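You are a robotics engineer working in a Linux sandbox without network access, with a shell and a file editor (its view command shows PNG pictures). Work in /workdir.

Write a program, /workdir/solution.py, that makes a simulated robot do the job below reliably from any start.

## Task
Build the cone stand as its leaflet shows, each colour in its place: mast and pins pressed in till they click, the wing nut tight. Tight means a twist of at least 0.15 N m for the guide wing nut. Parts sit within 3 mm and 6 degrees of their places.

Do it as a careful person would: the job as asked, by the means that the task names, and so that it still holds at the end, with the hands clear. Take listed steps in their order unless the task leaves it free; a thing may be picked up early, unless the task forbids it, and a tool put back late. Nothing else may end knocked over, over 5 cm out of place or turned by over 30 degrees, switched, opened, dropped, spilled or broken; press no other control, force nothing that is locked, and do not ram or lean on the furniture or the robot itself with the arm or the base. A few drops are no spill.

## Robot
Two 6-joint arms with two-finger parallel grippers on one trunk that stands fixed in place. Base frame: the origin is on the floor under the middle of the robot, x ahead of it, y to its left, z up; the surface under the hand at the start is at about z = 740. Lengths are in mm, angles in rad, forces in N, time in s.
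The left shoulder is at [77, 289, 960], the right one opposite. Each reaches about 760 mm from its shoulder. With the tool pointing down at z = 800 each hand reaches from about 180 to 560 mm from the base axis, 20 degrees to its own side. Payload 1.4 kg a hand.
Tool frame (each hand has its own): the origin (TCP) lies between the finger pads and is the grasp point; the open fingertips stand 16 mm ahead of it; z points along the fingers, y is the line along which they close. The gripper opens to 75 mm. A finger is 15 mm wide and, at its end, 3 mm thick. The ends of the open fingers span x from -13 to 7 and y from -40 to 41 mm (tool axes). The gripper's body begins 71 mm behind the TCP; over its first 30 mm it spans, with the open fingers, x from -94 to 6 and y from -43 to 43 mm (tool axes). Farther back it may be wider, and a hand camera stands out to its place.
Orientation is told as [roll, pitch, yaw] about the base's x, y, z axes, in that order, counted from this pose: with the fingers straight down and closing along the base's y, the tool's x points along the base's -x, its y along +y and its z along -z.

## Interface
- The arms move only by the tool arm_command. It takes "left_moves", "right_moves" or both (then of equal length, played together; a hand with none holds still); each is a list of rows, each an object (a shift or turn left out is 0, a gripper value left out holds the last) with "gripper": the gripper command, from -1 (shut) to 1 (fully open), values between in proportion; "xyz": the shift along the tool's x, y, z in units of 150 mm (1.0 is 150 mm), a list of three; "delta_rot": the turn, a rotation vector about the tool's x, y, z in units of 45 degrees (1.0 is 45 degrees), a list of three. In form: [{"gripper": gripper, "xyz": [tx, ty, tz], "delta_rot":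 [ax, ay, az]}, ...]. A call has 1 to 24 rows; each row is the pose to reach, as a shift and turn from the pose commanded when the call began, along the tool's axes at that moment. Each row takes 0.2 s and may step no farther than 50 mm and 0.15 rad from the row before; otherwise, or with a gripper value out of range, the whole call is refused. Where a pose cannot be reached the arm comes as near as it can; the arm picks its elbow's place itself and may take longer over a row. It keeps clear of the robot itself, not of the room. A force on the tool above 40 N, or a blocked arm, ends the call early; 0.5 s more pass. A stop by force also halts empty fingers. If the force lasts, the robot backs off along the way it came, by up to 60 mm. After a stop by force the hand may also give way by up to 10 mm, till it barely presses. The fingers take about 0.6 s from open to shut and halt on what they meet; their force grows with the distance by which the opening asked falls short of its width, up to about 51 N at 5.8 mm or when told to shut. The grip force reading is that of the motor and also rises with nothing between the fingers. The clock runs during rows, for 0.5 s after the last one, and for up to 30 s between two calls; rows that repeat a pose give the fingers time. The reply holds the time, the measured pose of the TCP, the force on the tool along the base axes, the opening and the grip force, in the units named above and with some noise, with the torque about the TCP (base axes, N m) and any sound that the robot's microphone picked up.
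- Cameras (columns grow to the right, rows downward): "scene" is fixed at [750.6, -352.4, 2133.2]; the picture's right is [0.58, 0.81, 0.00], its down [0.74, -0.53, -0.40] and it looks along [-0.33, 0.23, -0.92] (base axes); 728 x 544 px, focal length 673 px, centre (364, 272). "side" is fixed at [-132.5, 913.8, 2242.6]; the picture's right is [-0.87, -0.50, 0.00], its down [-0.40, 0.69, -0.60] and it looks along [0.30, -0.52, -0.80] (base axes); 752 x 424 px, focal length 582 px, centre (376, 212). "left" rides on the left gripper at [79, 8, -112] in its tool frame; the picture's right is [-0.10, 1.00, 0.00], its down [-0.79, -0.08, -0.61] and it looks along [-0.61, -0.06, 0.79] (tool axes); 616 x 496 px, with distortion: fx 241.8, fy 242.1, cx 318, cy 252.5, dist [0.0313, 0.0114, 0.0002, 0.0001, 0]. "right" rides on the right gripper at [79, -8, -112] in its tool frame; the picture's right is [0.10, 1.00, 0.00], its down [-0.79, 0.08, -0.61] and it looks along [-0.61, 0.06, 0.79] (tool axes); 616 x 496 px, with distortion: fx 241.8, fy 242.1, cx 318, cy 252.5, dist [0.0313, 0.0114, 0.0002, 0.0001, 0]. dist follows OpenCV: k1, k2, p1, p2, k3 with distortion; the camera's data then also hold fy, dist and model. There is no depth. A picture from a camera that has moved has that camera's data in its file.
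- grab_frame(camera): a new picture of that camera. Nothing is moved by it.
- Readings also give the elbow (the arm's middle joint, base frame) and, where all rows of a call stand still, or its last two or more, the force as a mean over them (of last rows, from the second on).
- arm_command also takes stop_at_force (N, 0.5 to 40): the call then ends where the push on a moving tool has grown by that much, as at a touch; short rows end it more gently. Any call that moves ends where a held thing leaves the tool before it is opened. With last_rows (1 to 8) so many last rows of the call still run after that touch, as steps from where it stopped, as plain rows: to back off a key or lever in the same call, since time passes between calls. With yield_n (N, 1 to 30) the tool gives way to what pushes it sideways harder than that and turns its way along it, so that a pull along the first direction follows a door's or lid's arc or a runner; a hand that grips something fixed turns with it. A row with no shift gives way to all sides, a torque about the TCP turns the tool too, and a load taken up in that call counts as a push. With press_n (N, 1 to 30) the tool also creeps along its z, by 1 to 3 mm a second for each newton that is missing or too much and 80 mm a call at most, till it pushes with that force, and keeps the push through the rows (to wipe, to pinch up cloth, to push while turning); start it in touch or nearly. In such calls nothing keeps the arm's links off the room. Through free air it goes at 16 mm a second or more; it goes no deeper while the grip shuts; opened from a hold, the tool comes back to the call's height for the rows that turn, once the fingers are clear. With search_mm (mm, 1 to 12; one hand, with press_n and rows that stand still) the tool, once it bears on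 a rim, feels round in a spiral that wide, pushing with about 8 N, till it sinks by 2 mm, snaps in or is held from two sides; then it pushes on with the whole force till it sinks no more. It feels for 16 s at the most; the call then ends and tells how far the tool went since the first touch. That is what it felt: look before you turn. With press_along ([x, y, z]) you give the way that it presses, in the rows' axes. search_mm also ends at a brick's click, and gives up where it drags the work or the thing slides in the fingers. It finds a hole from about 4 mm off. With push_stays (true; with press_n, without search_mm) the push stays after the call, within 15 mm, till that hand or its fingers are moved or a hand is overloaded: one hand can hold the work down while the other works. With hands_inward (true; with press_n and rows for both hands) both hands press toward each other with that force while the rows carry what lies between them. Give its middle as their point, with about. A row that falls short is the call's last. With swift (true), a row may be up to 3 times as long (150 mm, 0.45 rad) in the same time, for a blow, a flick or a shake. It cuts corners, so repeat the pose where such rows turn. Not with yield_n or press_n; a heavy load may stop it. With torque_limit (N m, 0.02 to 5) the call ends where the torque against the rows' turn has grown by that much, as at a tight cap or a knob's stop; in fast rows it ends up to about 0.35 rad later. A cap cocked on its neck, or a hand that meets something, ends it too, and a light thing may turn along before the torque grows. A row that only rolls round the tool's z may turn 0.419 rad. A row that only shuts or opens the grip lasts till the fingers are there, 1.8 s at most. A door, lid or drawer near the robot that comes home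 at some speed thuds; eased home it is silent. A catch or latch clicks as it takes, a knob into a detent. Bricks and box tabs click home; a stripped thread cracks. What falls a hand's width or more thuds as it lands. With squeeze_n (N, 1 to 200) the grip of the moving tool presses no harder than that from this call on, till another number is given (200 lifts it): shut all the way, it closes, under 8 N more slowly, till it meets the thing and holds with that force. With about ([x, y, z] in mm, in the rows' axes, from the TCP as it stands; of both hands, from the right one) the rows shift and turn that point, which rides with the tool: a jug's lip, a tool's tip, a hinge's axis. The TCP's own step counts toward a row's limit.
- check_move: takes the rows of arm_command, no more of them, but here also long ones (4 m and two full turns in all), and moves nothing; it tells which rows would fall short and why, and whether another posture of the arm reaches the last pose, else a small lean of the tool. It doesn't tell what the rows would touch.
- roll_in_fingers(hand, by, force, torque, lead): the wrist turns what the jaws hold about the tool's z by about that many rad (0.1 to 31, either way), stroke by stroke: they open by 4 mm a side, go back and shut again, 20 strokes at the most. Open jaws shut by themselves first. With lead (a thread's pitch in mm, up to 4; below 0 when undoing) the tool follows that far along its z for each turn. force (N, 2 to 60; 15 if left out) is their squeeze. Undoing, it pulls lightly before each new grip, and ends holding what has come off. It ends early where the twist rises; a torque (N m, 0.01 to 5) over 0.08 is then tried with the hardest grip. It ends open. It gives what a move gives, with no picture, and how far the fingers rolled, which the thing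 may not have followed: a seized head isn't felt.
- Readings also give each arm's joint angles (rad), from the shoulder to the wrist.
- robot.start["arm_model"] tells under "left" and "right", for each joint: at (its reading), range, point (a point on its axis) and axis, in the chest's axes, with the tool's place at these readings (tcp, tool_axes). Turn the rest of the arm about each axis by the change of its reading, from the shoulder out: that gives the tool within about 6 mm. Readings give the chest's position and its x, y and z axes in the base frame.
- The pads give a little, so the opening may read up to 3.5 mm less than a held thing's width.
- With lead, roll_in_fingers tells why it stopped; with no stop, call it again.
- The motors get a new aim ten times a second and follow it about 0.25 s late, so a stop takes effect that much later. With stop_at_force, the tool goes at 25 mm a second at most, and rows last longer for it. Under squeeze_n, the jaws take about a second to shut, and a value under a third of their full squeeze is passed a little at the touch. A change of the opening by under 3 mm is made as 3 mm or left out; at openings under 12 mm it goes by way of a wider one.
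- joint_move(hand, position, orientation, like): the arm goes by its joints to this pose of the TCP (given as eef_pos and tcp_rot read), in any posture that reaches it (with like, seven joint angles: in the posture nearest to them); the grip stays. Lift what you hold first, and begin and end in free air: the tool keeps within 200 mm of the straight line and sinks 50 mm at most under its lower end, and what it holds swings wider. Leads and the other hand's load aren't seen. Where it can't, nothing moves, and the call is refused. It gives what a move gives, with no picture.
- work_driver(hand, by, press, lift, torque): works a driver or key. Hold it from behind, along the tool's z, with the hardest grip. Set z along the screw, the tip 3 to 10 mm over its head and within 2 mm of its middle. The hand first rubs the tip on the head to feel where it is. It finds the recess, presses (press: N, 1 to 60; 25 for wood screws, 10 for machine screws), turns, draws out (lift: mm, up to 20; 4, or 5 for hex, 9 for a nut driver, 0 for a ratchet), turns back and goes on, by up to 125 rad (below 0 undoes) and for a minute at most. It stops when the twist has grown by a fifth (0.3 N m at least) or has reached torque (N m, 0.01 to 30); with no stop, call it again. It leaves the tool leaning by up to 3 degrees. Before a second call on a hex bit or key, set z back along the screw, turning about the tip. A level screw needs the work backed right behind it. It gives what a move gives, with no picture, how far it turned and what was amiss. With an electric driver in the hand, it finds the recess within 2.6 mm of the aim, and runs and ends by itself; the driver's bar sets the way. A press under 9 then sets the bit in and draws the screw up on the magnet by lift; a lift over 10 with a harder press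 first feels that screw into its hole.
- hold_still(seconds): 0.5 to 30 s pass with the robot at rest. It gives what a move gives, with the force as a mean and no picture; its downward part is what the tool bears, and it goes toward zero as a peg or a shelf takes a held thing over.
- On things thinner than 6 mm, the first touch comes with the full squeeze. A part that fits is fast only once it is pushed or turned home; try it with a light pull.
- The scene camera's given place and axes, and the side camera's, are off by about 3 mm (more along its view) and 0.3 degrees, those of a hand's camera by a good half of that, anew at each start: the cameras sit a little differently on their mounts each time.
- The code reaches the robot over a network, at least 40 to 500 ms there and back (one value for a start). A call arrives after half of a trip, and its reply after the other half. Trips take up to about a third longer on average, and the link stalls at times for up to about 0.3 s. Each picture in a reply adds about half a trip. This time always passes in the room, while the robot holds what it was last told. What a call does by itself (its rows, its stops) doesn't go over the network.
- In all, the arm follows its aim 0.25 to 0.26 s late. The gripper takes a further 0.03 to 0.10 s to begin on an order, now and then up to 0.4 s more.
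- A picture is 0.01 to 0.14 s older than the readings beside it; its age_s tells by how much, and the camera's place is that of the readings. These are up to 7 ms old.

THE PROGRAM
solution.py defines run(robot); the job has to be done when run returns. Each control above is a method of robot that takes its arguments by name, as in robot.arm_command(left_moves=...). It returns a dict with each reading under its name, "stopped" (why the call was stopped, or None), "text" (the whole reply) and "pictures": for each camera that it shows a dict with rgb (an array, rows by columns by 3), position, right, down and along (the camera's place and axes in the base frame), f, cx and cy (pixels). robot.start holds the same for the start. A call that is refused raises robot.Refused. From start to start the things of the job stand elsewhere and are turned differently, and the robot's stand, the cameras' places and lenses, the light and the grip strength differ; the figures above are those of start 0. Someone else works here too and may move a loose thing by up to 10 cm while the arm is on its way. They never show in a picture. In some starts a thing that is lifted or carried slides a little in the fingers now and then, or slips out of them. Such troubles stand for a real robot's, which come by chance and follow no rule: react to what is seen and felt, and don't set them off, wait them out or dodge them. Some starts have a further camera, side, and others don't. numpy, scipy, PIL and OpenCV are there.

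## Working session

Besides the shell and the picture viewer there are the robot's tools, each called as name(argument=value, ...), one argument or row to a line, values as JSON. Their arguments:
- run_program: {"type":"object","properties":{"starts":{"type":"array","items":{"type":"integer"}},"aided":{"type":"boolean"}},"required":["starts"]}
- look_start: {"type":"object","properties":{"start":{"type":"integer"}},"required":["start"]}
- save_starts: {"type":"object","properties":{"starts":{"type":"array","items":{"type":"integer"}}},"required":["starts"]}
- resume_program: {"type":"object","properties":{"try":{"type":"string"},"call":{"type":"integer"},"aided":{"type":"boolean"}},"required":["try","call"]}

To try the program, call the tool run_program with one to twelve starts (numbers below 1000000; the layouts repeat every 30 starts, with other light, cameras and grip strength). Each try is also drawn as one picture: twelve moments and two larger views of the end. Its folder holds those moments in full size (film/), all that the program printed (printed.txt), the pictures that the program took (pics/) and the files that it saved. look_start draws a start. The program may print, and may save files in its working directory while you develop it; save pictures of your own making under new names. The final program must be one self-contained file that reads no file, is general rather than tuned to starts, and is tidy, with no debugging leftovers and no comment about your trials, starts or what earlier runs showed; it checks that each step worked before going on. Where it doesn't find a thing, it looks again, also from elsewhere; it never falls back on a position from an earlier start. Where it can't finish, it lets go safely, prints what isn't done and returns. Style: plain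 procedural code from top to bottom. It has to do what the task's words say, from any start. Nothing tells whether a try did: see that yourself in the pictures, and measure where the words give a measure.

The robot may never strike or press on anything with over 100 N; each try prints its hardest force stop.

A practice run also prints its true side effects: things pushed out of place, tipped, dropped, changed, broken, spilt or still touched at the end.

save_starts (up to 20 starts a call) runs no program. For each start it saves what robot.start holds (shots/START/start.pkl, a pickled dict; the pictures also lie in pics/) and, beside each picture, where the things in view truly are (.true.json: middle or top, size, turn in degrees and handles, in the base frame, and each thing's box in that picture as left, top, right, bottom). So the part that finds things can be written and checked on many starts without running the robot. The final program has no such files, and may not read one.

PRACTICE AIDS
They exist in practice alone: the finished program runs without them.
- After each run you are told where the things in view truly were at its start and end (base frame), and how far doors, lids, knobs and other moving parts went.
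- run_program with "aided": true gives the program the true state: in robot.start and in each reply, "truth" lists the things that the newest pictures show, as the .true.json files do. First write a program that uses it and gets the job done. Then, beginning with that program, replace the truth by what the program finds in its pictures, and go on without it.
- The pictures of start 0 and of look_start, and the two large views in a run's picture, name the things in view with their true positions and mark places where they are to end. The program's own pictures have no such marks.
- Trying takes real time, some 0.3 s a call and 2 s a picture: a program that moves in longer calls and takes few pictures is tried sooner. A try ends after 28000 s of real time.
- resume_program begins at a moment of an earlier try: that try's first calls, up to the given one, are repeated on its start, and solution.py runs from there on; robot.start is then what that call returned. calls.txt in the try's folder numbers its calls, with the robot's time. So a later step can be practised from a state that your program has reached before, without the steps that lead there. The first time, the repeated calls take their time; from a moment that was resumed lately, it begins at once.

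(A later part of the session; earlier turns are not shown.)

```bash
cd /workdir; cat src/a_geometry.py src/d_motion.py
```

```text
"""Builds the cone stand: mast, collar, pins, dishes, pads, holders, cones, guide, washer and wing nut.

Every part has a small model of its edges. Pictures are fitted to these models in one filter, which also learns
how far each arm truly lies from its readings. Lengths are in mm, angles in rad, poses are 4 x 4 matrices.
"""
import re

import cv2
import numpy as np
from scipy.sparse.csgraph import dijkstra
from scipy.spatial import cKDTree
from scipy.spatial.transform import Rotation

X, Y, Z = 0, 1, 2
DEG = np.pi / 180
TABLE = 740.0
SIDE = {'left': 1.0, 'right': -1.0}
SHOULDER = {'left': (60.0, 300.0, 960.0), 'right': (60.0, -300.0, 960.0)}
OTHER = {'left': 'right', 'right': 'left'}
JOINT_LOW = np.array([-2.583, -1.535, 0.035, -1.535, 0.035, -2.059])
JOINT_HIGH = np.array([3.019, 2.059, 3.054, 1.535, 3.106, 2.059])


class Record:
    """A bundle of named values."""

    def __init__(self, **fields):
        self.__dict__.update(fields)


class Trouble(Exception):
    """A step did not work out."""


world = Record()


# ---------------------------------------------------------------- poses and arm kinematics

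def unit(v):
    return v / np.maximum(np.linalg.norm(v, axis=-1, keepdims=True), 1e-9)


def shift(x=0.0, y=0.0, z=0.0):
    x, y, z = np.broadcast_arrays(x, y, z)
    T = np.zeros(x.shape + (4, 4)) + np.eye(4)
    T[..., X, 3], T[..., Y, 3], T[..., Z, 3] = x, y, z
    return T


def turn(axis, angle):
    i, j = (axis + 1) % 3, (axis + 2) % 3
    T = np.zeros(np.shape(angle) + (4, 4)) + np.eye(4)
    T[..., i, i] = T[..., j, j] = np.cos(angle)
    T[..., j, i] = np.sin(angle)
    T[..., i, j] = -np.sin(angle)
    return T


def inverse(T):
    out = np.zeros(T.shape)
    out[..., :3, :3] = np.swapaxes(T[..., :3, :3], -1, -2)
    out[..., :3, 3] = -(out[..., :3, :3] @ T[..., :3, 3:])[..., 0]
    out[..., 3, 3] = 1
    return out


def apply(T, points):
    """Points (n x 3) moved by one pose or by each of many."""
    return points @ np.swapaxes(T[..., :3, :3], -1, -2) + T[..., None, :3, 3]


def step_pose(step):
    """The pose for a shift and a rotation vector."""
    T = shift(step[..., 0], step[..., 1], step[..., 2])
    T[..., :3, :3] = Rotation.from_rotvec(step[..., 3:]).as_matrix()
    return T


def pose_step(T):
    return np.concatenate([T[..., :3, 3], Rotation.from_matrix(T[..., :3, :3]).as_rotvec()], -1)


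def blend(A, B, shares):
    """Poses on the straight way from A to B."""
    return A @ step_pose(np.multiply.outer(shares, pose_step(inverse(A) @ B)))


def carry_over(T):
    """Turns a small step of a frame into the step of a frame that sits at T in it."""
    R = T[:3, :3].T
    return np.block([[R, R @ np.cross(T[:3, 3], np.eye(3))], [np.zeros((3, 3)), R]])


def tool_pose(place, yaw=0.0, pitch=0.0):
    """Fingers down, pitched forward and then turned about the vertical."""
    return shift(*place) @ turn(Z, yaw) @ turn(Y, np.pi - pitch)


def links(hand, q, shoulder=np.eye(4)):
    """The frames of the six links and of the tool."""
    s = SIDE[hand]
    frames = [shoulder @ turn(Z, -s * q[..., 0])]
    for offset, axis, angle in (((20, 0, 0), Y, q[..., 1]), ((0, 0, 264), Y, q[..., 2]), ((-60, 0, 245), Y, q[..., 3]),
                                ((0, 0, 74), X, -s * q[..., 4]), ((0, 0, 0), Y, q[..., 5]),
                                ((44, -s * 166.3, 0), X, s * np.pi / 2)):
        T = turn(axis, angle)
        T[..., :3, 3] = offset
        frames.append(frames[-1] @ T)
    return frames


def solve_joints(hand, T):
    """Joint angles for tool poses given in the shoulder's frame, NaN where the arm is too short."""
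    s = SIDE[hand]
    wrist = T[..., :3, 3] - 166.3 * T[..., :3, Z] - 44 * T[..., :3, X]
    yaw = np.arctan2(wrist[..., Y], wrist[..., X])
    R = turn(Z, -yaw) @ T
    bend = np.arccos(np.clip(-s * R[..., Y, Z], -1, 1))
    pitch = np.arctan2(R[..., X, Z], R[..., Z, Z])
    R = turn(X, s * bend) @ turn(Y, -pitch) @ R
    out = np.hypot(wrist[..., X], wrist[..., Y]) - 20 - 74 * np.sin(pitch)
    up = wrist[..., Z] - 74 * np.cos(pitch)
    forearm = np.hypot(60, 245)
    cosine = (out ** 2 + up ** 2 - 264 ** 2 - forearm ** 2) / (2 * 264 * forearm)
    fold = np.arccos(np.where(abs(cosine) <= 1, cosine, np.nan))
    shoulder = np.arctan2(out, up) - np.arctan2(forearm * np.sin(fold), 264 + forearm * cosine)
    elbow = fold + np.arctan2(60, 245)
    tilt = (pitch - shoulder - elbow + np.pi) % (2 * np.pi) - np.pi
    return np.stack([-s * yaw, shoulder, elbow, tilt, bend, np.arctan2(-R[..., Z, X], R[..., X, X])], -1)


def joint_room(q):
    """How far the joints stay from their limits and the arm from being stretched out."""
    room = np.minimum(np.minimum(q - JOINT_LOW, JOINT_HIGH - q).min(-1), 0.4 * (q[..., 2] - 0.35))
    return np.nan_to_num(room, nan=-1.0)


def joint_axes(hand, frames):
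    axes = ((0, 0, -SIDE[hand]), (0, 1, 0), (0, 1, 0), (0, 1, 0), (-SIDE[hand], 0, 0), (0, 1, 0))
    return np.stack([T[..., :3, :3] @ axis for T, axis in zip(frames, axes)], -2)


def jacobian(hand, q):
    """The tool's shift and turn, in the shoulder's axes, per radian of each joint."""
    frames = links(hand, q)
    axes = joint_axes(hand, frames)
    levers = np.stack([frames[6][..., :3, 3] - T[..., :3, 3] for T in frames[:6]], -2)
    return np.swapaxes(np.concatenate([np.cross(axes, levers), axes], -1), -1, -2)


def weight_torques(hand, q):
    """The torque of the arm's own weight on each joint, in N m."""
    frames = links(hand, q)
    axes = joint_axes(hand, frames)
    torques = np.zeros(q.shape)
    for link, mass, centre in ((1, 1.4, (0, 0, 132)), (2, 1.0, (-55, 0, 120)), (3, 0.45, (0, 0, 60)), (4, 0.4, (0, 0, 0)),
                               (6, 0.65, (-42, 0, -85))):
        place = frames[link][..., :3, :3] @ centre + frames[link][..., :3, 3]
        for j in range(1, min(link + 1, 6)):
            lever = place - frames[j][..., :3, 3]
            torques[..., j] += 9.8e-3 * mass * (axes[..., j, Y] * lever[..., X] - axes[..., j, X] * lever[..., Y])
    return torques


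# ---------------------------------------------------------------- room to move

def gaps_to(thing, centres, radii):
    """The gap between a thing and each ball."""
    shape = thing.model
    local = apply(inverse(pose(thing)), centres)
    gaps = np.linalg.norm(local - shape.middle, axis=-1) - shape.radius
    near = gaps - radii < 40
    gaps[near] = np.maximum.reduceat(local[near] @ shape.planes[:, :3].T - shape.planes[:, 3], shape.firsts, 1).min(1)
    return gaps - radii


def hand_gaps(arm, tools, opening, skip=(), other=True, berth=5.0):
    """The room round the hand and arm at each of these reachable tool poses. All but the fingers get a berth."""
    balls = hand_balls(arm.hand, opening)
    balls[2 * len(FINGER_BALLS):, 3] += berth
    frames = true_links(arm, joints_at(arm, tools))
    hand, (centres, radii) = apply(tools, balls[:, :3]), arm_balls(frames)
    own = np.concatenate([apply(frames[0], COLUMN), apply(frames[1], LINK_BALLS[1][:, :3])], 1)
    gaps = (np.linalg.norm(hand[:, ::-3, None] - own[:, None], axis=3).min(2) - balls[::-3, 3]).min(1) - 62
    return np.minimum(gaps, ball_gaps(arm, np.concatenate([hand, centres], 1), np.r_[balls[:, 3], radii + berth], skip, other))


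def ball_gaps(arm, centres, radii, skip=(), other=True):
    gaps = np.full(len(centres), 40.0)
    low, high = centres.min((0, 1)) - 100, centres.max((0, 1)) + 100
    for thing in known():
        middle = apply(pose(thing), thing.model.middle[None])[0]
        if thing not in skip and np.linalg.norm(np.clip(middle, low, high) - middle) < thing.model.radius:
            gaps = np.minimum(gaps, gaps_to(thing, centres, radii).min(1))
    if other:
        others, sizes = robot_balls(world.arms[OTHER[arm.hand]])
        for centre, size in zip(others, sizes):
            if (centre > low).all() and (centre < high).all():
                gaps = np.minimum(gaps, (np.linalg.norm(centres - centre, axis=2) - radii).min(1) - size - 8)
    return gaps


def path_gaps(arm, joints):
    """The room round the arm and what it holds at each of these true joint angles."""
    tools = true_links(arm, joints)[6] @ arm.tool.local
    load = arm.load
    gaps = hand_gaps(arm, tools, arm.opening, (load,))
    if load:
        gaps = np.minimum(gaps, ball_gaps(arm, apply(tools @ load.local, load.model.skin), 0.0, (load,)))
    return gaps


def reach_room(arm, tools):
    return joint_room(readings_for(arm, joints_at(arm, tools)))


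def between(arm, a, b, step, turn_step):
    """Joint angles from a to b, so many that the tool and wrist step no farther than given."""
    tools = links(arm.hand, np.linspace(a, b, 13))[6]
    steps = pose_step(inverse(tools[:-1]) @ tools[1:])
    count = 12 * max(np.linalg.norm(steps[:, :3], axis=1).max() / step, np.linalg.norm(steps[:, 3:], axis=1).max() / turn_step)
    return np.linspace(a, b, int(max(count, abs(b - a).max() / turn_step)) + 2)[1:]


def route(arm, goal, margin=18.0):
    """Corners, as true joint angles, of a free way to the goal. Close to its ends less room will do."""
    start = true_joints(arm, arm.q)
    ends = np.array([start, goal])
    end_tools, end_gaps = links(arm.hand, ends)[6], path_gaps(arm, ends)

    def free(a, b):
        joints = between(arm, a, b, 14, 0.07)
        apart = inverse(end_tools)[:, None] @ links(arm.hand, joints)[6]
        distances = np.linalg.norm(apart[..., :3, 3], axis=-1) + 40 * np.linalg.norm(apart[..., :3, :3] - np.eye(3), axis=(2, 3))
        return (path_gaps(arm, joints) > np.minimum(margin, (end_gaps[:, None] - 2 + 0.15 * distances).min(0))).all()

    def exits(end, tool):
        count = 50
        rises = world.random.uniform((-150, -60, 0), (40, 60, 220), (count, 3)) * np.linspace(0.25, 1.2, count)[:, None]
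        rises[:4] = (0, 0, 40), (0, 0, 90), (-30, 0, 150), -80 * tool[:3, Z]
        pitches = world.random.uniform(0, 0.6, count) * (np.arange(count) >= 4)
        joints = np.vstack([np.r_[end[0], PARKED[1:]], solve_joints(arm.hand, shift(*rises.T) @ tool @ turn(Y, -pitches))])
        joints = joints[joint_room(joints) > 0.03]
        return joints[path_gaps(arm, joints) > margin / 2][:20]

    if free(start, goal):
        return [goal]
    nodes = np.vstack([ends, exits(start, end_tools[0]), exits(goal, end_tools[1])])
    lengths = np.linalg.norm(nodes[:, None] - nodes, axis=2) + 0.3
    lengths[0, 1] = lengths[1, 0] = np.inf
    cleared, failures = np.zeros(lengths.shape, bool), np.zeros(len(nodes))
    for _ in range(120):
        distances, previous = dijkstra(lengths + ~cleared * (failures[:, None] + failures), indices=1, return_predecessors=True)
        if np.isinf(distances[0]):
            break
        way = [0]
        while way[-1] != 1:
            way.append(previous[way[-1]])
        for i, j in zip(way, way[1:]):
            if not (cleared[i, j] or free(nodes[i], nodes[j])):
                lengths[i, j] = lengths[j, i] = np.inf
                failures[[i, j]] += 0.3
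                break
            cleared[i, j] = cleared[j, i] = True
        else:
            return list(nodes[way[1:]])
    return None


# ---------------------------------------------------------------- moving

FRICTION = np.array([[0.26, 0.1, 0.1, 0.3, 0.36, 0.28], [0, 0.065, 0.045, 0.15, 0, 0]]) * DEG  # idle, and per N m of load
STIFFNESS = np.array([80.0, 80, 80, 10, 10, 10])  # N m per rad
PARKED = np.array([-1.4, -0.5, 1.75, 1.0, np.pi / 2, 0.0])


def in_short_steps(arm, commands):
    """Steps that are too long for one row are halved."""
    chain = np.vstack([arm.q + arm.lead, commands])
    tools = links(arm.hand, chain)[6]
    steps = pose_step(inverse(tools[:-1]) @ tools[1:])
    long = (np.linalg.norm(steps[:, :3], axis=1) > 48) | (np.linalg.norm(steps[:, 3:], axis=1) > 0.145)
    return np.insert(commands, np.flatnonzero(long), (chain[:-1] + chain[1:])[long] / 2, 0)


def rows_for(arm, commands, opening=None):
    """The rows of a call for these joint angles."""
    steps = pose_step(inverse(links(arm.hand, arm.q + arm.lead)[6]) @ links(arm.hand, commands)[6])
    rows = [{'xyz': (step[:3] / 150).tolist(), 'delta_rot': (step[3:] / (np.pi / 4)).tolist()} for step in steps]
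    if opening is not None:
        rows[0]['gripper'] = float(np.clip(opening / 37.5 - 1, -1, 1))
    return rows


def lose(thing, why):
    thing.last_seen, thing.misses = pose(thing)[:3, 3], 2
    thing.local, thing.parent, thing.model, thing.caught = None, None, MODELS[thing.kind], False
    for arm in world.arms.values():
        arm.load = None if arm.load is thing else arm.load
    raise Trouble(f'the {thing.kind} {why}')


def command(arm, commands, opening=None, **options):
    """One call. The lead is how far the command lies beyond the readings."""
    commands = in_short_steps(arm, commands)
    try:
        reply = note(world.robot.arm_command(**{arm.hand + '_moves': rows_for(arm, commands, opening)}, **options))
    except world.robot.Refused as refusal:
        raise Trouble(f'a move of the {arm.hand} arm was refused ({refusal})')
    world.clicks += 'snap' in reply['text'] or 'click' in reply['text']
    short = re.search(r'out of reach.*?row (\d+)', reply['text'])
    last = min(int(short.group(1)), len(commands)) - 1 if short else -1
    arm.lead = np.zeros(6) if reply['stopped'] else np.clip(commands[last], JOINT_LOW, JOINT_HIGH) - arm.q
    reply['stopped'] = reply['stopped'] or bool(short)
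    if arm.load and arm.opening < 0.4 * arm.width:
        lose(arm.load, 'has left the fingers')
    return reply


def bearing(arm, q, force):
    """How far each soft joint must be commanded ahead for the gripped point to push straight down with that force."""
    lever = links(arm.hand, q)[6][:3, :3] @ arm.grip_point
    return jacobian(arm.hand, q).T @ np.r_[0, 0, -force, np.cross(lever, (0, 0, -force))] / 1000 / STIFFNESS


def play(arm, joints, opening=None, touching=False, force=0.0, **options):
    """Leads the arm through true joint angles, a row each, making up for friction and play. Ends at a stop.
    In free air, most of what the arm then falls short by is put down to its droop."""
    for part in np.array_split(joints, 1 + (len(joints) - 1) // 20):
        before, slack, commands = true_joints(arm, arm.q), arm.slack, []
        frictions = FRICTION[0] + FRICTION[1] * abs(weight_torques(arm.hand, part))
        lead = arm.lead
        for wanted, reading, friction in zip(part, readings_for(arm, part), frictions):
            lead = np.clip(lead + 3 * (wanted - before), -friction, friction)
            slack = np.clip(slack + (wanted - before) / (0.1 * DEG), -1, 1)
            commands.append(reading + lead + arm.errors[2] * (slack - arm.slack) + bearing(arm, reading, force))
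            before = wanted
        reply = command(arm, np.array(commands), opening, **options)
        if reply['stopped']:
            break
        if not touching:
            arm.lead = 0.7 * lead + 0.3 * arm.lead
    return reply


def push(arm, force, drop=0.0):
    """Pushes straight down from where the tool is, or from so much lower."""
    goal = arm.q + np.linalg.solve(jacobian(arm.hand, arm.q), (0, 0, -drop, 0, 0, 0)) + bearing(arm, arm.q, force)
    return command(arm, np.vstack([between(arm, arm.q + arm.lead, goal, 12, 0.05), goal, goal]))


def travel(arm, goal, opening=None):
    """Goes through free air to true joint angles."""
    for _ in range(3):
        corners = None if np.isnan(goal).any() else route(arm, goal) or route(arm, goal, 12) or route(arm, goal, 7)
        if corners is None:
            raise Trouble(f'no free way for the {arm.hand} arm')
        legs = [between(arm, a, b, 36, 0.11) for a, b in zip([true_joints(arm, arm.q)] + corners, corners)]
        if not play(arm, np.vstack([np.vstack([leg, leg[-1]]) for leg in legs]), opening)['stopped']:
            return
    raise Trouble(f'the {arm.hand} arm is held up')


def glide(arm, T, step=10.0, **options):
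    """Moves the tool straight to T."""
    here = pose(arm.tool)
    way = pose_step(inverse(here) @ T)
    count = int(max(np.linalg.norm(way[:3]) / step, np.linalg.norm(way[3:]) / (0.006 * step))) + 1
    joints = joints_at(arm, blend(here, T, np.arange(1, count + 1) / count))
    if joint_room(joints).min() < -0.04:
        raise Trouble(f'the {arm.hand} arm cannot reach')
    return play(arm, np.vstack([joints, joints[-1]]), **options)


def settle(arm, T, point, slack, tries=4):
    """Glides to T again and again till a point of the tool is within the slack, given along the base's axes."""
    for _ in range(tries):
        off = apply(pose(arm.tool), point[None])[0] - apply(T, point[None])[0]
        log('      off', off)
        if np.linalg.norm(off / slack) < 1:
            return True
        glide(arm, T, 5)
    return False


def fold(arm, swing=-0.35):
    """Folds the arm up, swung outward at least so far."""
    if arm.q[0] > swing + 0.1 or abs(arm.q - PARKED)[1:].max() > 0.2:
        travel(arm, np.r_[swing, PARKED[1:]])


def make_way(arm):
    fold(world.arms[OTHER[arm.hand]])


# ---------------------------------------------------------------- looking

def sight_lines_free(eyes, points, arm):
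    """For each eye, the share of the points that neither a thing nor this arm hides."""
    starts, ends = np.repeat(eyes, len(points), 0), np.tile(points, (len(eyes), 1))
    hidden = np.any([hidden_by(thing, starts, ends, 0.5) for thing in known()], 0)
    rays = ends - starts
    for centre, radius in zip(*robot_balls(arm)):
        nearest = np.clip(np.sum(rays * (centre - starts), 1) / np.sum(rays * rays, 1), 0, 1)
        hidden |= np.linalg.norm(starts + nearest[:, None] * rays - centre, axis=1) < radius
    return 1 - hidden.reshape(len(eyes), -1).mean(1)


def view_poses(arm, point, distances, pitches):
    """Tool poses from which the hand's camera has the point in the clear part of its picture."""
    yaws, pitches, distances, rises = (a.ravel() for a in np.meshgrid(np.arange(0, 360, 15) * DEG, np.array(pitches) * DEG,
                                                                    distances, (0.25, 0.6)))
    seen = apply(world.cameras[arm.hand].local, unit(np.c_[0 * rises, -rises, 1 + 0 * rises]) * distances[:, None])
    tools = tool_pose(point, yaws, pitches) @ shift(*-seen.T)
    return tools[reach_room(arm, tools) > 0.08]


def look_at(arm, point, distance=200.0, unlike=(), steep=1.0):
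    """Takes a picture of the place from a free spot, if it can from another direction than the given ones."""
    tools = view_poses(arm, point, distance * np.array([1, 1.25, 1.6]), (-15, 0, 15, 30, 45, 60))
    if not len(tools):
        return None
    eyes = (tools @ world.cameras[arm.hand].local)[:, :3, 3]
    sights = unit(eyes - point)
    joints = joints_at(arm, tools)
    costs = (np.linalg.norm(eyes - point, axis=1) / distance + 1.5 * abs(steep - sights[:, Z]) + 0.15 * abs(joints - arm.q).max(1)
             - 2 * sight_lines_free(eyes, point + 12 * round_about(4) + (0, 0, 25 * (steep == 1)), world.arms[OTHER[arm.hand]]))
    for direction in unlike:
        costs += 3 * np.maximum(abs(sights @ direction) - 0.5, 0) ** 2 + 6 * np.maximum(sights @ direction - 0.85, 0)
    order = np.argsort(costs)[:200]
    for i in order[path_gaps(arm, joints[order]) > 25][:4]:
        if route(arm, joints[i]):
            travel(arm, joints[i])
            picture, = photograph(arm.hand)
            aim_roughly(picture)
            picture.direction = sights[i]
            return picture
    return None
```

```bash
cd /workdir; cat src/e_survey.py src/f_grasp.py
```

```text
# ---------------------------------------------------------------- finding everything

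FAN = np.arange(-12, 13, 3) * DEG
ENOUGH = {'table': -1, 'leaflet': -1, 'rack': 0.25, 'nut': 0.35, 'dish': 0.6, 'white': 0.55, 'base': 0.65}
LOOSE = ('holder',) * 3 + ('dish',) * 3 + CONE_COLOURS + ('collar',)


def middle_of(thing):
    return apply(pose(thing), thing.model.middle[None])[0]


def level_axes(thing):
    """The base's axes at the thing's middle, counted in the thing's frame."""
    return inverse(pose(thing)) @ shift(*middle_of(thing))


def find(thing, pictures, centre, radius, **options):
    """Searches for the thing and, if it is seen well enough, takes its pose into the filter."""
    thing.local = None
    guesses = search(thing, pictures, np.array(centre, float), radius, **options)
    guesses = [guess for guess in guesses if guess[0] > max(ENOUGH.get(thing.kind, 0.5), guesses[0][0] - 0.1)]

    def quality(guess):
        put_seen(thing, *guess[1:], pictures[-1].camera)
        return fit(pictures[-1:], [thing], trial=True).get(thing, (0.5, 0))[0]

    rated = [(guess, quality(guess)) for guess in guesses]
    rated = [(guess[0] + 0.5 * fits, guess) for guess, fits in rated if fits > 0.4 or thing.model.deck]
    thing.local, thing.misses = None, 0
    if rated:
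        put_seen(thing, *max(rated, key=lambda entry: entry[0])[1][1:], pictures[-1].camera)
        fit(pictures[-1:], [thing])
    return bool(rated)


def find_missing(pictures):
    """Searches the pictures for everything whose place is not known."""
    middle = pose(world.base)[:3, 3]
    for thing in world.things:
        if thing.local is None and thing.kind in ('board', 'rack'):
            find(thing, pictures, middle + ((-60, -290, 0) if thing.kind == 'board' else (-160, 0, 0)), 100, yaws=FAN)
            if thing.local is not None and thing.kind == 'board':
                stock_board(thing)
        elif thing.local is None and thing.kind in LOOSE + ('mast', 'guide'):
            find(thing, pictures, middle + (60, -20, 0), (330, 480), rests=thing.model.rests[:1])


def put_on_perch(thing):
    """Takes the thing to be on the peg, or in the seat, where it was left."""
    put(thing, thing.perch.local, doubt((1.2, 1.2, 0.5), 0.7), thing.perch.parent)
    attach(thing, None)


def stock_board(board):
    """Pins, pads and washer have their places on the board."""
    for kind, x, spread, z in (('pin', 135, 68, 22), ('pad', -30, 72, 17), ('washer', -110, 0, 17)):
        for y in {-spread, 0, spread}:
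            thing = add_thing(kind)
            thing.perch = Record(parent=board, local=shift(x, y, z))
            put_on_perch(thing)


def first_look():
    """Finds what a picture from above shows."""
    world.base = add_thing('base')
    for _ in range(4):
        pictures = photograph('scene')
        if find(world.base, pictures, (500, 0), (170, 230), yaws=FAN):
            break
    else:
        raise Trouble('the base is not to be seen')
    middle = pose(world.base)[:3, 3]
    table = add_thing('table')
    find(table, pictures, middle + (165, -215, 0), 48, yaws=[0.0])
    add_thing('neighbours', np.eye(4), parent=table)
    find(add_thing('leaflet'), pictures, middle + (250, 0, 0), (70, 90), yaws=FAN)
    for kind in ('board', 'rack', 'mast', 'guide', 'nut') + LOOSE:
        add_thing(kind)
    find_missing(pictures)


def relocate(fixture):
    """Moves the base, board or rack, with what stands on it, to where a picture from above shows it clearly better."""
    scene, now = photograph('scene'), pose(fixture)
    guesses = search(fixture, scene, middle_of(fixture), 110, yaws=np.arctan2(now[Y, X], now[X, X]) + 2 * FAN)
    fixture.misses = 0
    log('RELOCATE', fixture.kind, guesses[0][0], match(scene, fixture.model, now[None]))
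    if guesses[0][0] > match(scene, fixture.model, now[None])[0] + 0.1:
        put_seen(fixture, *guesses[0][1:], scene[0].camera)
        fit(scene, [fixture])
        for thing in known():
            if thing.perch and thing.perch.parent is fixture:
                put_on_perch(thing)


def review(pictures):
    """Fits the pictures, and counts how often in a row a thing has not shown where it should. Returns what was seen."""
    verdicts = fit(pictures)
    for thing, (quality, amount) in verdicts.items():
        if amount < 15 or thing.kind == 'finger' or thing.parent is not None:
            continue
        thing.misses = thing.misses + 1 if quality < 0.4 else 0
        if quality < 0.55:
            loosen(thing, doubt((1, 1, 0), (0, 0, 50 / thing.model.radius)), level_axes(thing))
        if thing.model.deck and thing.misses > 1:
            relocate(thing)
    return {thing for thing, (quality, amount) in verdicts.items() if quality > 0.45 and amount > 8}


def look_from_near(point, distance, unlike=(), steep=1.0):
    """Like look_at, with the nearer hand or else with the other one."""
    for hand in sorted(SIDE, key=lambda hand: -SIDE[hand] * point[Y]):
        make_way(world.arms[hand])
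        picture = look_at(world.arms[hand], point, distance, unlike, steep)
        if picture:
            return picture
    return None


def look_closely(thing, unlike=()):
    """Fits the thing's pose to a close picture from aslant. Returns that picture if the thing shows well in it."""
    picture = look_from_near(middle_of(thing), max(135, 2 * thing.model.radius), unlike, steep=0.8)
    if not picture:
        return None
    fit([picture], [other for other in known() if other is not thing])
    home_in(thing, [picture], doubt(1.2, min(8, 200 / thing.model.radius)), shift(*thing.model.middle))
    quality, amount = fit([picture], [thing]).get(thing, (0, 0))
    return picture if quality > (0.6 if thing.kind == 'nut' else 0.5) and amount > 35 else None


def examine(thing, point, radius):
    """Searches for a small thing from close above. A second picture, from the side, confirms it and tells how it leans."""
    thing.local = None
    above = look_from_near(point, max(150, 2 * thing.model.radius + 15, 2.2 * radius))
    if above:
        review([above])
    if above and find(thing, [above], point, radius, seeds=10):
        loosen(thing, doubt(0.5, min(5, 120 / thing.model.radius)), shift(*thing.model.middle))
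        if look_closely(thing, [above.direction]):
            return True
    thing.local = None
    return False


def hunt(thing, everywhere):
    """Finds a lost thing: on its perch, at the likeliest spots in a picture from above, or else by going over the table."""
    log('HUNT', thing.kind)
    if thing.local is not None:
        thing.last_seen = middle_of(thing)
    thing.misses = 0
    if thing.perch:
        put_on_perch(thing)
        picture = look_closely(thing)
        if picture and look_closely(thing, [picture.direction]):
            return True
    thing.local = None
    for arm in world.arms.values():
        fold(arm, PARKED[0])
    scene = photograph('scene')
    review(scene)
    middle = pose(world.base)[:3, 3]
    centre, radius = (middle + (0, -260, 0), (330, 260)) if thing.last_seen is None else (thing.last_seen, 160)
    spots = []
    for _, T, _ in search(thing, scene, centre, radius, rests=thing.model.rests[:2], seeds=25):
        spot = apply(T, thing.model.middle[None])[0]
        if len(spots) < 3 and all(np.linalg.norm(spot - other) > 60 for other in spots):
            spots.append(spot)
    sweep = np.array([(x, y, TABLE) for x in range(240, 700, 150) for y in range(-525, 530, 150)])
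    sweep = sweep[on_table(sweep)]
    sweep = sweep[np.argsort(np.linalg.norm(sweep - centre, axis=1))][:None if everywhere else 1]
    found = any(examine(thing, *where) for where in [(spot, 35) for spot in spots] + [(spot, 90) for spot in sweep])
    thing.perch = None if found else thing.perch
    return found


def match_ends(mast, pictures):
    """The mast's sides tell neither where it ends nor which way it points, so its ends are matched. Returns the change."""
    changes = np.vstack([way @ shift(z=np.arange(-70, 71)) for way in (UPRIGHT, shift(z=MAST_LENGTH) @ UPSIDE_DOWN)])
    for picture in pictures:
        mark_taken(picture, ())
    scores = match(pictures, MODELS['mast ends'], pose(mast) @ changes)
    log('ENDS', *['%.2f@%d' % (s.max(), s.argmax() - 70) for s in scores.reshape(2, -1)])
    attach(mast, None, changes[scores.argmax()])
    loosen(mast, doubt((0, 0, 1), 0))
    return changes[scores.argmax()]


def check_mast(mast):
    """Looks at both ends of the mast from close by, till they are where they are thought to be."""
    for _ in range(3):
        pictures = []
        for end in apply(pose(mast), np.outer((-8, MAST_LENGTH + 8), (0, 0, 1))):
            picture = look_from_near(end, 160)
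            if picture:
                review([picture])
                pictures.append(picture)
        if not pictures or abs(match_ends(mast, pictures)[Z, 3]) < 5:
            return


def take_stock(kind):
    """Finds again whatever is no longer where it was. Returns the parts of this kind that are at hand."""
    review(photograph('scene'))
    for thing in world.things:
        if thing.misses > 1 and not thing.built and not thing.caught:
            hunt(thing, everywhere=False)
    parts = [thing for thing in world.things if thing.kind == kind and not thing.built]
    if all(part.local is None for part in parts) and not any(hunt(part, everywhere=True) for part in parts[:1]):
        raise Trouble(f'no {kind} is to be seen')
    if kind == 'mast' and not parts[0].perch:
        check_mast(parts[0])
    return [part for part in parts if part.caught] or [part for part in parts if part.local is not None]


def survey():
    """Folds the arms away, finds the things from above and lets each hand's camera learn its arm's errors."""
    for arm in world.arms.values():
        start = true_joints(arm, arm.q)
        folded = np.r_[start[0], PARKED[1:]]
        play(arm, np.vstack([between(arm, start, folded, 36, 0.11), between(arm, folded, PARKED, 36, 0.11)]))
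    first_look()
    middle = pose(world.base)[:3, 3]
    for hand, arm in world.arms.items():
        make_way(arm)
        directions = []
        for offset, distance in (((-20, 130, 0), 360), ((60, 240, 0), 280), ((-120, 100, 0), 260)):
            picture = look_at(arm, middle + np.array(offset) * (1, SIDE[hand], 1), distance, directions)
            if picture:
                directions.append(picture.direction)
                review([picture])
                find_missing([picture])
    for thing in world.things:
        if thing.local is None and thing.kind in LOOSE + ('mast', 'guide'):
            thing.misses = 2


# ---------------------------------------------------------------- ways to hold the parts

def grips(points, pitches, ahead, width, spare, yaws=(0,), best=20, cost=0.0):
    """Grips on points of the part that lie so far ahead of the TCP. Rows of (tool pose, ahead, width, opening, cost)."""
    return [(tool_pose(point, yaw * DEG, pitch * DEG) @ shift(-0.1 * ahead, 0, -ahead), ahead, width, width + 2 * spare,
             cost + abs(pitch - best) / 100 + 0.03 * i)
            for i, point in enumerate(points) for yaw in yaws for pitch in pitches]


def spins(count):
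    return turn(Z, np.arange(count) * 2 * np.pi / count)


def handling(holds, alike, squeeze, lift, entry, leeway=2.0, picks=None, press=0.0, slack=0.8, short=0.0, enough=5.0, pinch=0.0):
    """Alike are the turns that leave the part the same, picks those by which a grip may be turned to pick it up.
    Lift frees the part from its peg, entry is how far it slides into its place, and press the force that it may need there.
    The hand can bring it to so far short of its place; from enough over that it finds its way by itself.
    A soft part is held with the fingers open by pinch."""
    poses, aheads, widths, openings, costs = map(np.array, zip(*holds))
    return Record(poses=poses, aheads=aheads, widths=widths, openings=openings, costs=costs, alike=alike, squeeze=squeeze, lift=lift,
                  entry=entry, leeway=leeway, picks=alike if picks is None else picks, press=press, slack=slack, short=short, enough=enough, pinch=pinch)


STEEP = range(-30, 66, 5)
FLIPPED = shift(z=14) @ UPSIDE_DOWN
SPOOL = handling(grips([(0, 0, 92)], range(-30, 96, 5), 2, 47, 12), spins(24), 20, 15, 70, slack=1.5, enough=21)
HANDLING = {
    'mast': handling(grips([(0, 0, z) for z in (85, 100, 115, 135, 150)], range(45, 96, 5), 7, 10, 9, best=60), spins(4), 200, 45, 35,
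                     picks=np.vstack([spins(4) @ turn(Z, roll * DEG) for roll in (0, -8, 8, -16, 16)]), press=30),
    'collar': handling(grips([(0, 0, 9)], range(0, 101, 5), 10, 26, 8, best=45), spins(4), 12, 15, 45,
                       picks=np.vstack([way @ spins(4) @ turn(Z, off * DEG) for way in (UPRIGHT, FLIPPED) for off in (0, -14, 14)])),
    'pin': handling(grips([(0, 0, 42), (0, 0, 60)], range(-30, 91, 5), 3, 5.8, 10), spins(24), 200, 25, 12, press=30),
    'dish': handling(grips([(0, 0, 12.5)], STEEP, 11, 17.4, 9), spins(24), 30, 15, 78, enough=23),
    'pad': handling(grips([(0, 0, 3)], STEEP, 8, 55, 6), spins(24), 30, 15, 68, leeway=1.2, slack=1.5, short=7, enough=2, pinch=50.5),
    'holder': handling(grips([(0, 0, 38)], range(-30, 121, 5), 5, 36.6, 10), spins(24), 25, 15, 62, enough=18),
    'gold': SPOOL, 'blue': SPOOL, 'white': SPOOL,
    'guide': handling(grips([(0, 0, 8)], STEEP, 9, 20, 8, yaws=(0, 180))
                      + grips([(-32, 0, 5), (-48, 0, 5)], STEEP, 10, 12, 8, yaws=(0, 180), cost=0.6), spins(1), 200, 25, 22, enough=6.5),
    'washer': handling([grip for pitch in STEEP for grip in grips([(0, 0, 2 + abs(pitch) / 35)], [pitch], 11, 18, 7)],
                       spins(24), 15, 15, 9, leeway=1.0, enough=6.5),
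    'nut': handling([grip for spare, cost in ((6, 0), (3.5, 0.5))
                     for grip in grips([(0, 0, 12)], range(-90, 161, 10), 9, 34.7, spare, (90,), 30, cost)], spins(2), 30, 15, 8),
}
REACH_IN = 40.0
LET_GO = 8.0


def make_seat(kind, parent, local):
    """A place for a part, with the turns that will do there and the moves for which the hand needs room."""
    how = HANDLING[kind]
    return Record(kind=kind, parent=parent, local=local, turn=UPRIGHT, turns=dict.fromkeys(SIDE, how.alike),
                  moves=shift(z=np.array([how.entry / 2, how.entry + 13])))


def seat_pose(seat):
    return pose(seat.parent) @ seat.local


def floor_lift(thing, T, tools, openings):
    """How far the tool must be raised for the fingertips to stay on the floor on which the thing lies at T."""
    underside = apply(T, thing.model.skin)[:, Z].min()
    lying = underside < floor_under(apply(T, thing.model.middle[None]), *known('rack'))[0] + 3
    tips = apply(tools, np.array([(-3, 0, 16), (6, 0, 16)]))[..., Z].min(-1) - abs(tools[..., Z, Y]) * (openings / 2 + 3.4)
    return lying * np.clip(underside + 0.8 - tips, 0, 10)


def holds_at(arm, thing, T, turns, moves, poses, openings, caution, press=0.0):
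    """For each of these grips, the cost of holding the thing at T, turned in the best of these ways, and of moving it on."""
    if not len(turns):
        return Record(costs=np.full(len(poses), np.inf), turns=poses)
    kept = thing.local, thing.parent
    thing.local, thing.parent = T, None
    openings = np.tile(openings, len(turns))
    tools = (T @ turns[:, None] @ poses).reshape(-1, 4, 4)
    tools = shift(z=floor_lift(thing, T, tools, openings)) @ tools
    way = np.stack([tools @ shift(z=-back) for back in (0, REACH_IN / 2, REACH_IN)]
                   + [shift(*T[:3, 3]) @ move @ shift(*-T[:3, 3]) @ tools for move in moves])
    room, slopes = reach_room(arm, way).min(0), abs(tools[:, Z, Y])
    gaps = np.where((room > 0.01 + 0.03 * caution) & (slopes < 0.55), 40.0, -10.0)
    for i, tried in enumerate(way):
        for opening in np.unique(openings):
            left = (gaps > 2 * caution - 2) & (openings == opening)
            if left.any():
                gaps[left] = np.minimum(gaps[left], hand_gaps(arm, tried[left], opening, (thing,) * (i > 2), False, 4 + 4 * caution))
    thing.local, thing.parent = kept
    joints = joints_at(arm, tools)
    bends = press / 1000 * np.linalg.norm(jacobian(arm.hand, joints)[:, Z] / STIFFNESS, axis=1)
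    costs = (0.04 / (abs(room) + 0.03) + 1.5 / (np.maximum(gaps, 0) + 2) + 0.2 * abs(joints[:, 5]) + 2 * slopes
             + 6 * np.maximum(bends - 0.42, 0))
    costs = np.where(gaps > 2 * caution - 2, costs + world.variety * world.random.random(len(costs)), np.inf).reshape(len(turns), -1)
    return Record(costs=costs.min(0), turns=turns[costs.argmin(0)])


def lift_for(thing):
    return HANDLING[thing.kind].lift + thing.caught * HANDLING[thing.kind].entry


def pick_holds(thing, T, caution):
    how = HANDLING[thing.kind]
    return {hand: holds_at(arm, thing, T, how.picks, [shift(z=lift_for(thing))], how.poses, how.openings, caution)
            for hand, arm in world.arms.items()}


def seat_holds(thing, seat, caution):
    how = HANDLING[thing.kind]
    return {hand: holds_at(arm, thing, seat_pose(seat), seat.turns[hand], seat.moves, how.poses, how.widths + LET_GO, caution, how.press)
            for hand, arm in world.arms.items()}


def present_hold(arm, T, turns, moves, caution):
    """The cost of bringing the load to T as it truly sits in the fingers, and the turn that suits best, or None."""
    holds = holds_at(arm, arm.load, T, turns, moves, inverse(arm.load.local)[None], [arm.width + LET_GO], caution)
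    return Record(cost=holds.costs[0], turn=holds.turns[0]) if np.isfinite(holds.costs[0]) else None


def best_hold(thing, here, there, how=None):
    """The cheapest hand and grip that will do at both places, or None."""
    how = how or HANDLING[thing.kind]
    choices = [(here[hand].costs + there[hand].costs + how.costs, hand) for hand in SIDE]
    costs, hand = min(choices, key=lambda choice: choice[0].min())
    i = costs.argmin()
    if np.isfinite(costs[i]):
        return Record(cost=costs[i], thing=thing, arm=world.arms[hand], how=how, grip=i, pick=here[hand].turns[i])
    return None


def free_spots(thing):
    """Spots on the table where the thing could be put down, those with the most room for a hand first."""
    reach = min(thing.model.radius, 45)
    x, y = np.meshgrid(np.arange(230, 620, 15), np.arange(-480, 481, 15))
    spots = np.c_[x.ravel(), y.ravel(), np.full(x.size, TABLE + 6)]
    around = spots + (1.5 * reach + 10) * round_about(8)[:, None]
    floors = floor_under(around)
    spots[:, Z] = floors[0] + 6
    spots = spots[on_table(around).all(0) & (np.ptp(floors, axis=0) == 0) & (floors[0] < TABLE + 10)]
    others = [other for other in known() if other.kind != 'table' and other is not thing]
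    skins = np.vstack([apply(pose(other), other.model.skin) for other in others])
    low, high = (cKDTree(skins[skins[:, Z] > TABLE + z]).query(spots + (0, 0, 1.5 * z))[0] for z in (10, 60))
    handy = 2 * np.minimum(low - reach, 45) + 0.5 * np.minimum(high, 200) - 0.2 * abs(np.hypot(spots[:, X] - 60, abs(spots[:, Y]) - 300) - 320)
    chosen = []
    for spot in spots[np.argsort(-handy)]:
        if len(chosen) < 12 and all(np.linalg.norm(spot - other) > 70 for other in chosen):
            chosen.append(spot)
    return chosen


def resting_poses(thing, spot):
    """The ways to lay the thing on that spot. Each comes with the poses in which it may come to rest."""
    shape = thing.model
    for rests in shape.layings:
        for yaw in np.arange(0, 360 // (shape.repeats or 360) if rests[0] is UPRIGHT else 360, 30) * DEG:
            poses = [laid_down(thing, shift(*spot) @ turn(Z, yaw) @ rest @ shift(*-shape.middle)) for rest in rests]
            skin = apply(poses[0], shape.skin)
            if ball_gaps(None, skin[None], 0.0, (thing, *known('table', 'board')), other=False)[0] > 12 and on_table(skin).all():
                yield poses


def plan_stop(thing, first_leg, seat, caution):
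    """A place on the table from which the thing can be taken to its seat, in one leg or else in two.
    first_leg tells the hold by which it gets to a place. Returns that hold and the place, or None."""
    there = seat_holds(thing, seat, caution)
    if not any(np.isfinite(holds.costs).any() for holds in there.values()):
        return None
    stops, plans = [], []
    for count, spot in enumerate(free_spots(thing)):
        for poses in resting_poses(thing, spot):
            holds = [pick_holds(thing, T, caution) for T in poses]
            first, lasts = first_leg(poses[0], holds[0]), [best_hold(thing, here, there) for here in holds]
            last = sum(last.cost if last else 20 for last in lasts) / len(lasts)
            stops.append(Record(pose=poses[0], holds=holds[0], first=first, last=last))
            if first and lasts[0]:
                plans.append((first.cost + last, first, poses[0]))
        if plans and count >= 2 and min(plan[0] for plan in plans) < 10:
            break
    if not plans:
        plans = [(stop.first.cost + onward.last, stop.first, stop.pose) for stop in stops if stop.first
                 for onward in stops if onward.last < 20 and best_hold(thing, stop.holds, onward.holds)]
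    return min(plans, key=lambda plan: plan[0])[1:] if plans else None


def plan_pick(things, seat):
    """The hold that takes one of the things to the seat or, if none does that, to a place from which one does.
    Less room is put up with only where there is no other way."""
    for caution in (1, 0.5, 0):
        there = seat_holds(things[0], seat, caution)
        heres = [pick_holds(thing, pose(thing), caution) for thing in things]
        direct = [hold for hold in (best_hold(thing, here, there) for thing, here in zip(things, heres)) if hold]
        if direct:
            return min(direct, key=lambda hold: hold.cost)
        cheapest = [min(holds.costs.min() for holds in here.values()) for here in heres]
        thing, here = things[np.argmin(cheapest)], heres[np.argmin(cheapest)]
        if caution < 1 and np.isfinite(min(cheapest)):
            plan = plan_stop(thing, lambda T, holds: best_hold(thing, here, holds), seat, caution)
            if plan:
                return plan[0]
    raise Trouble(f'no way to take the {seat.kind} to its place')
```

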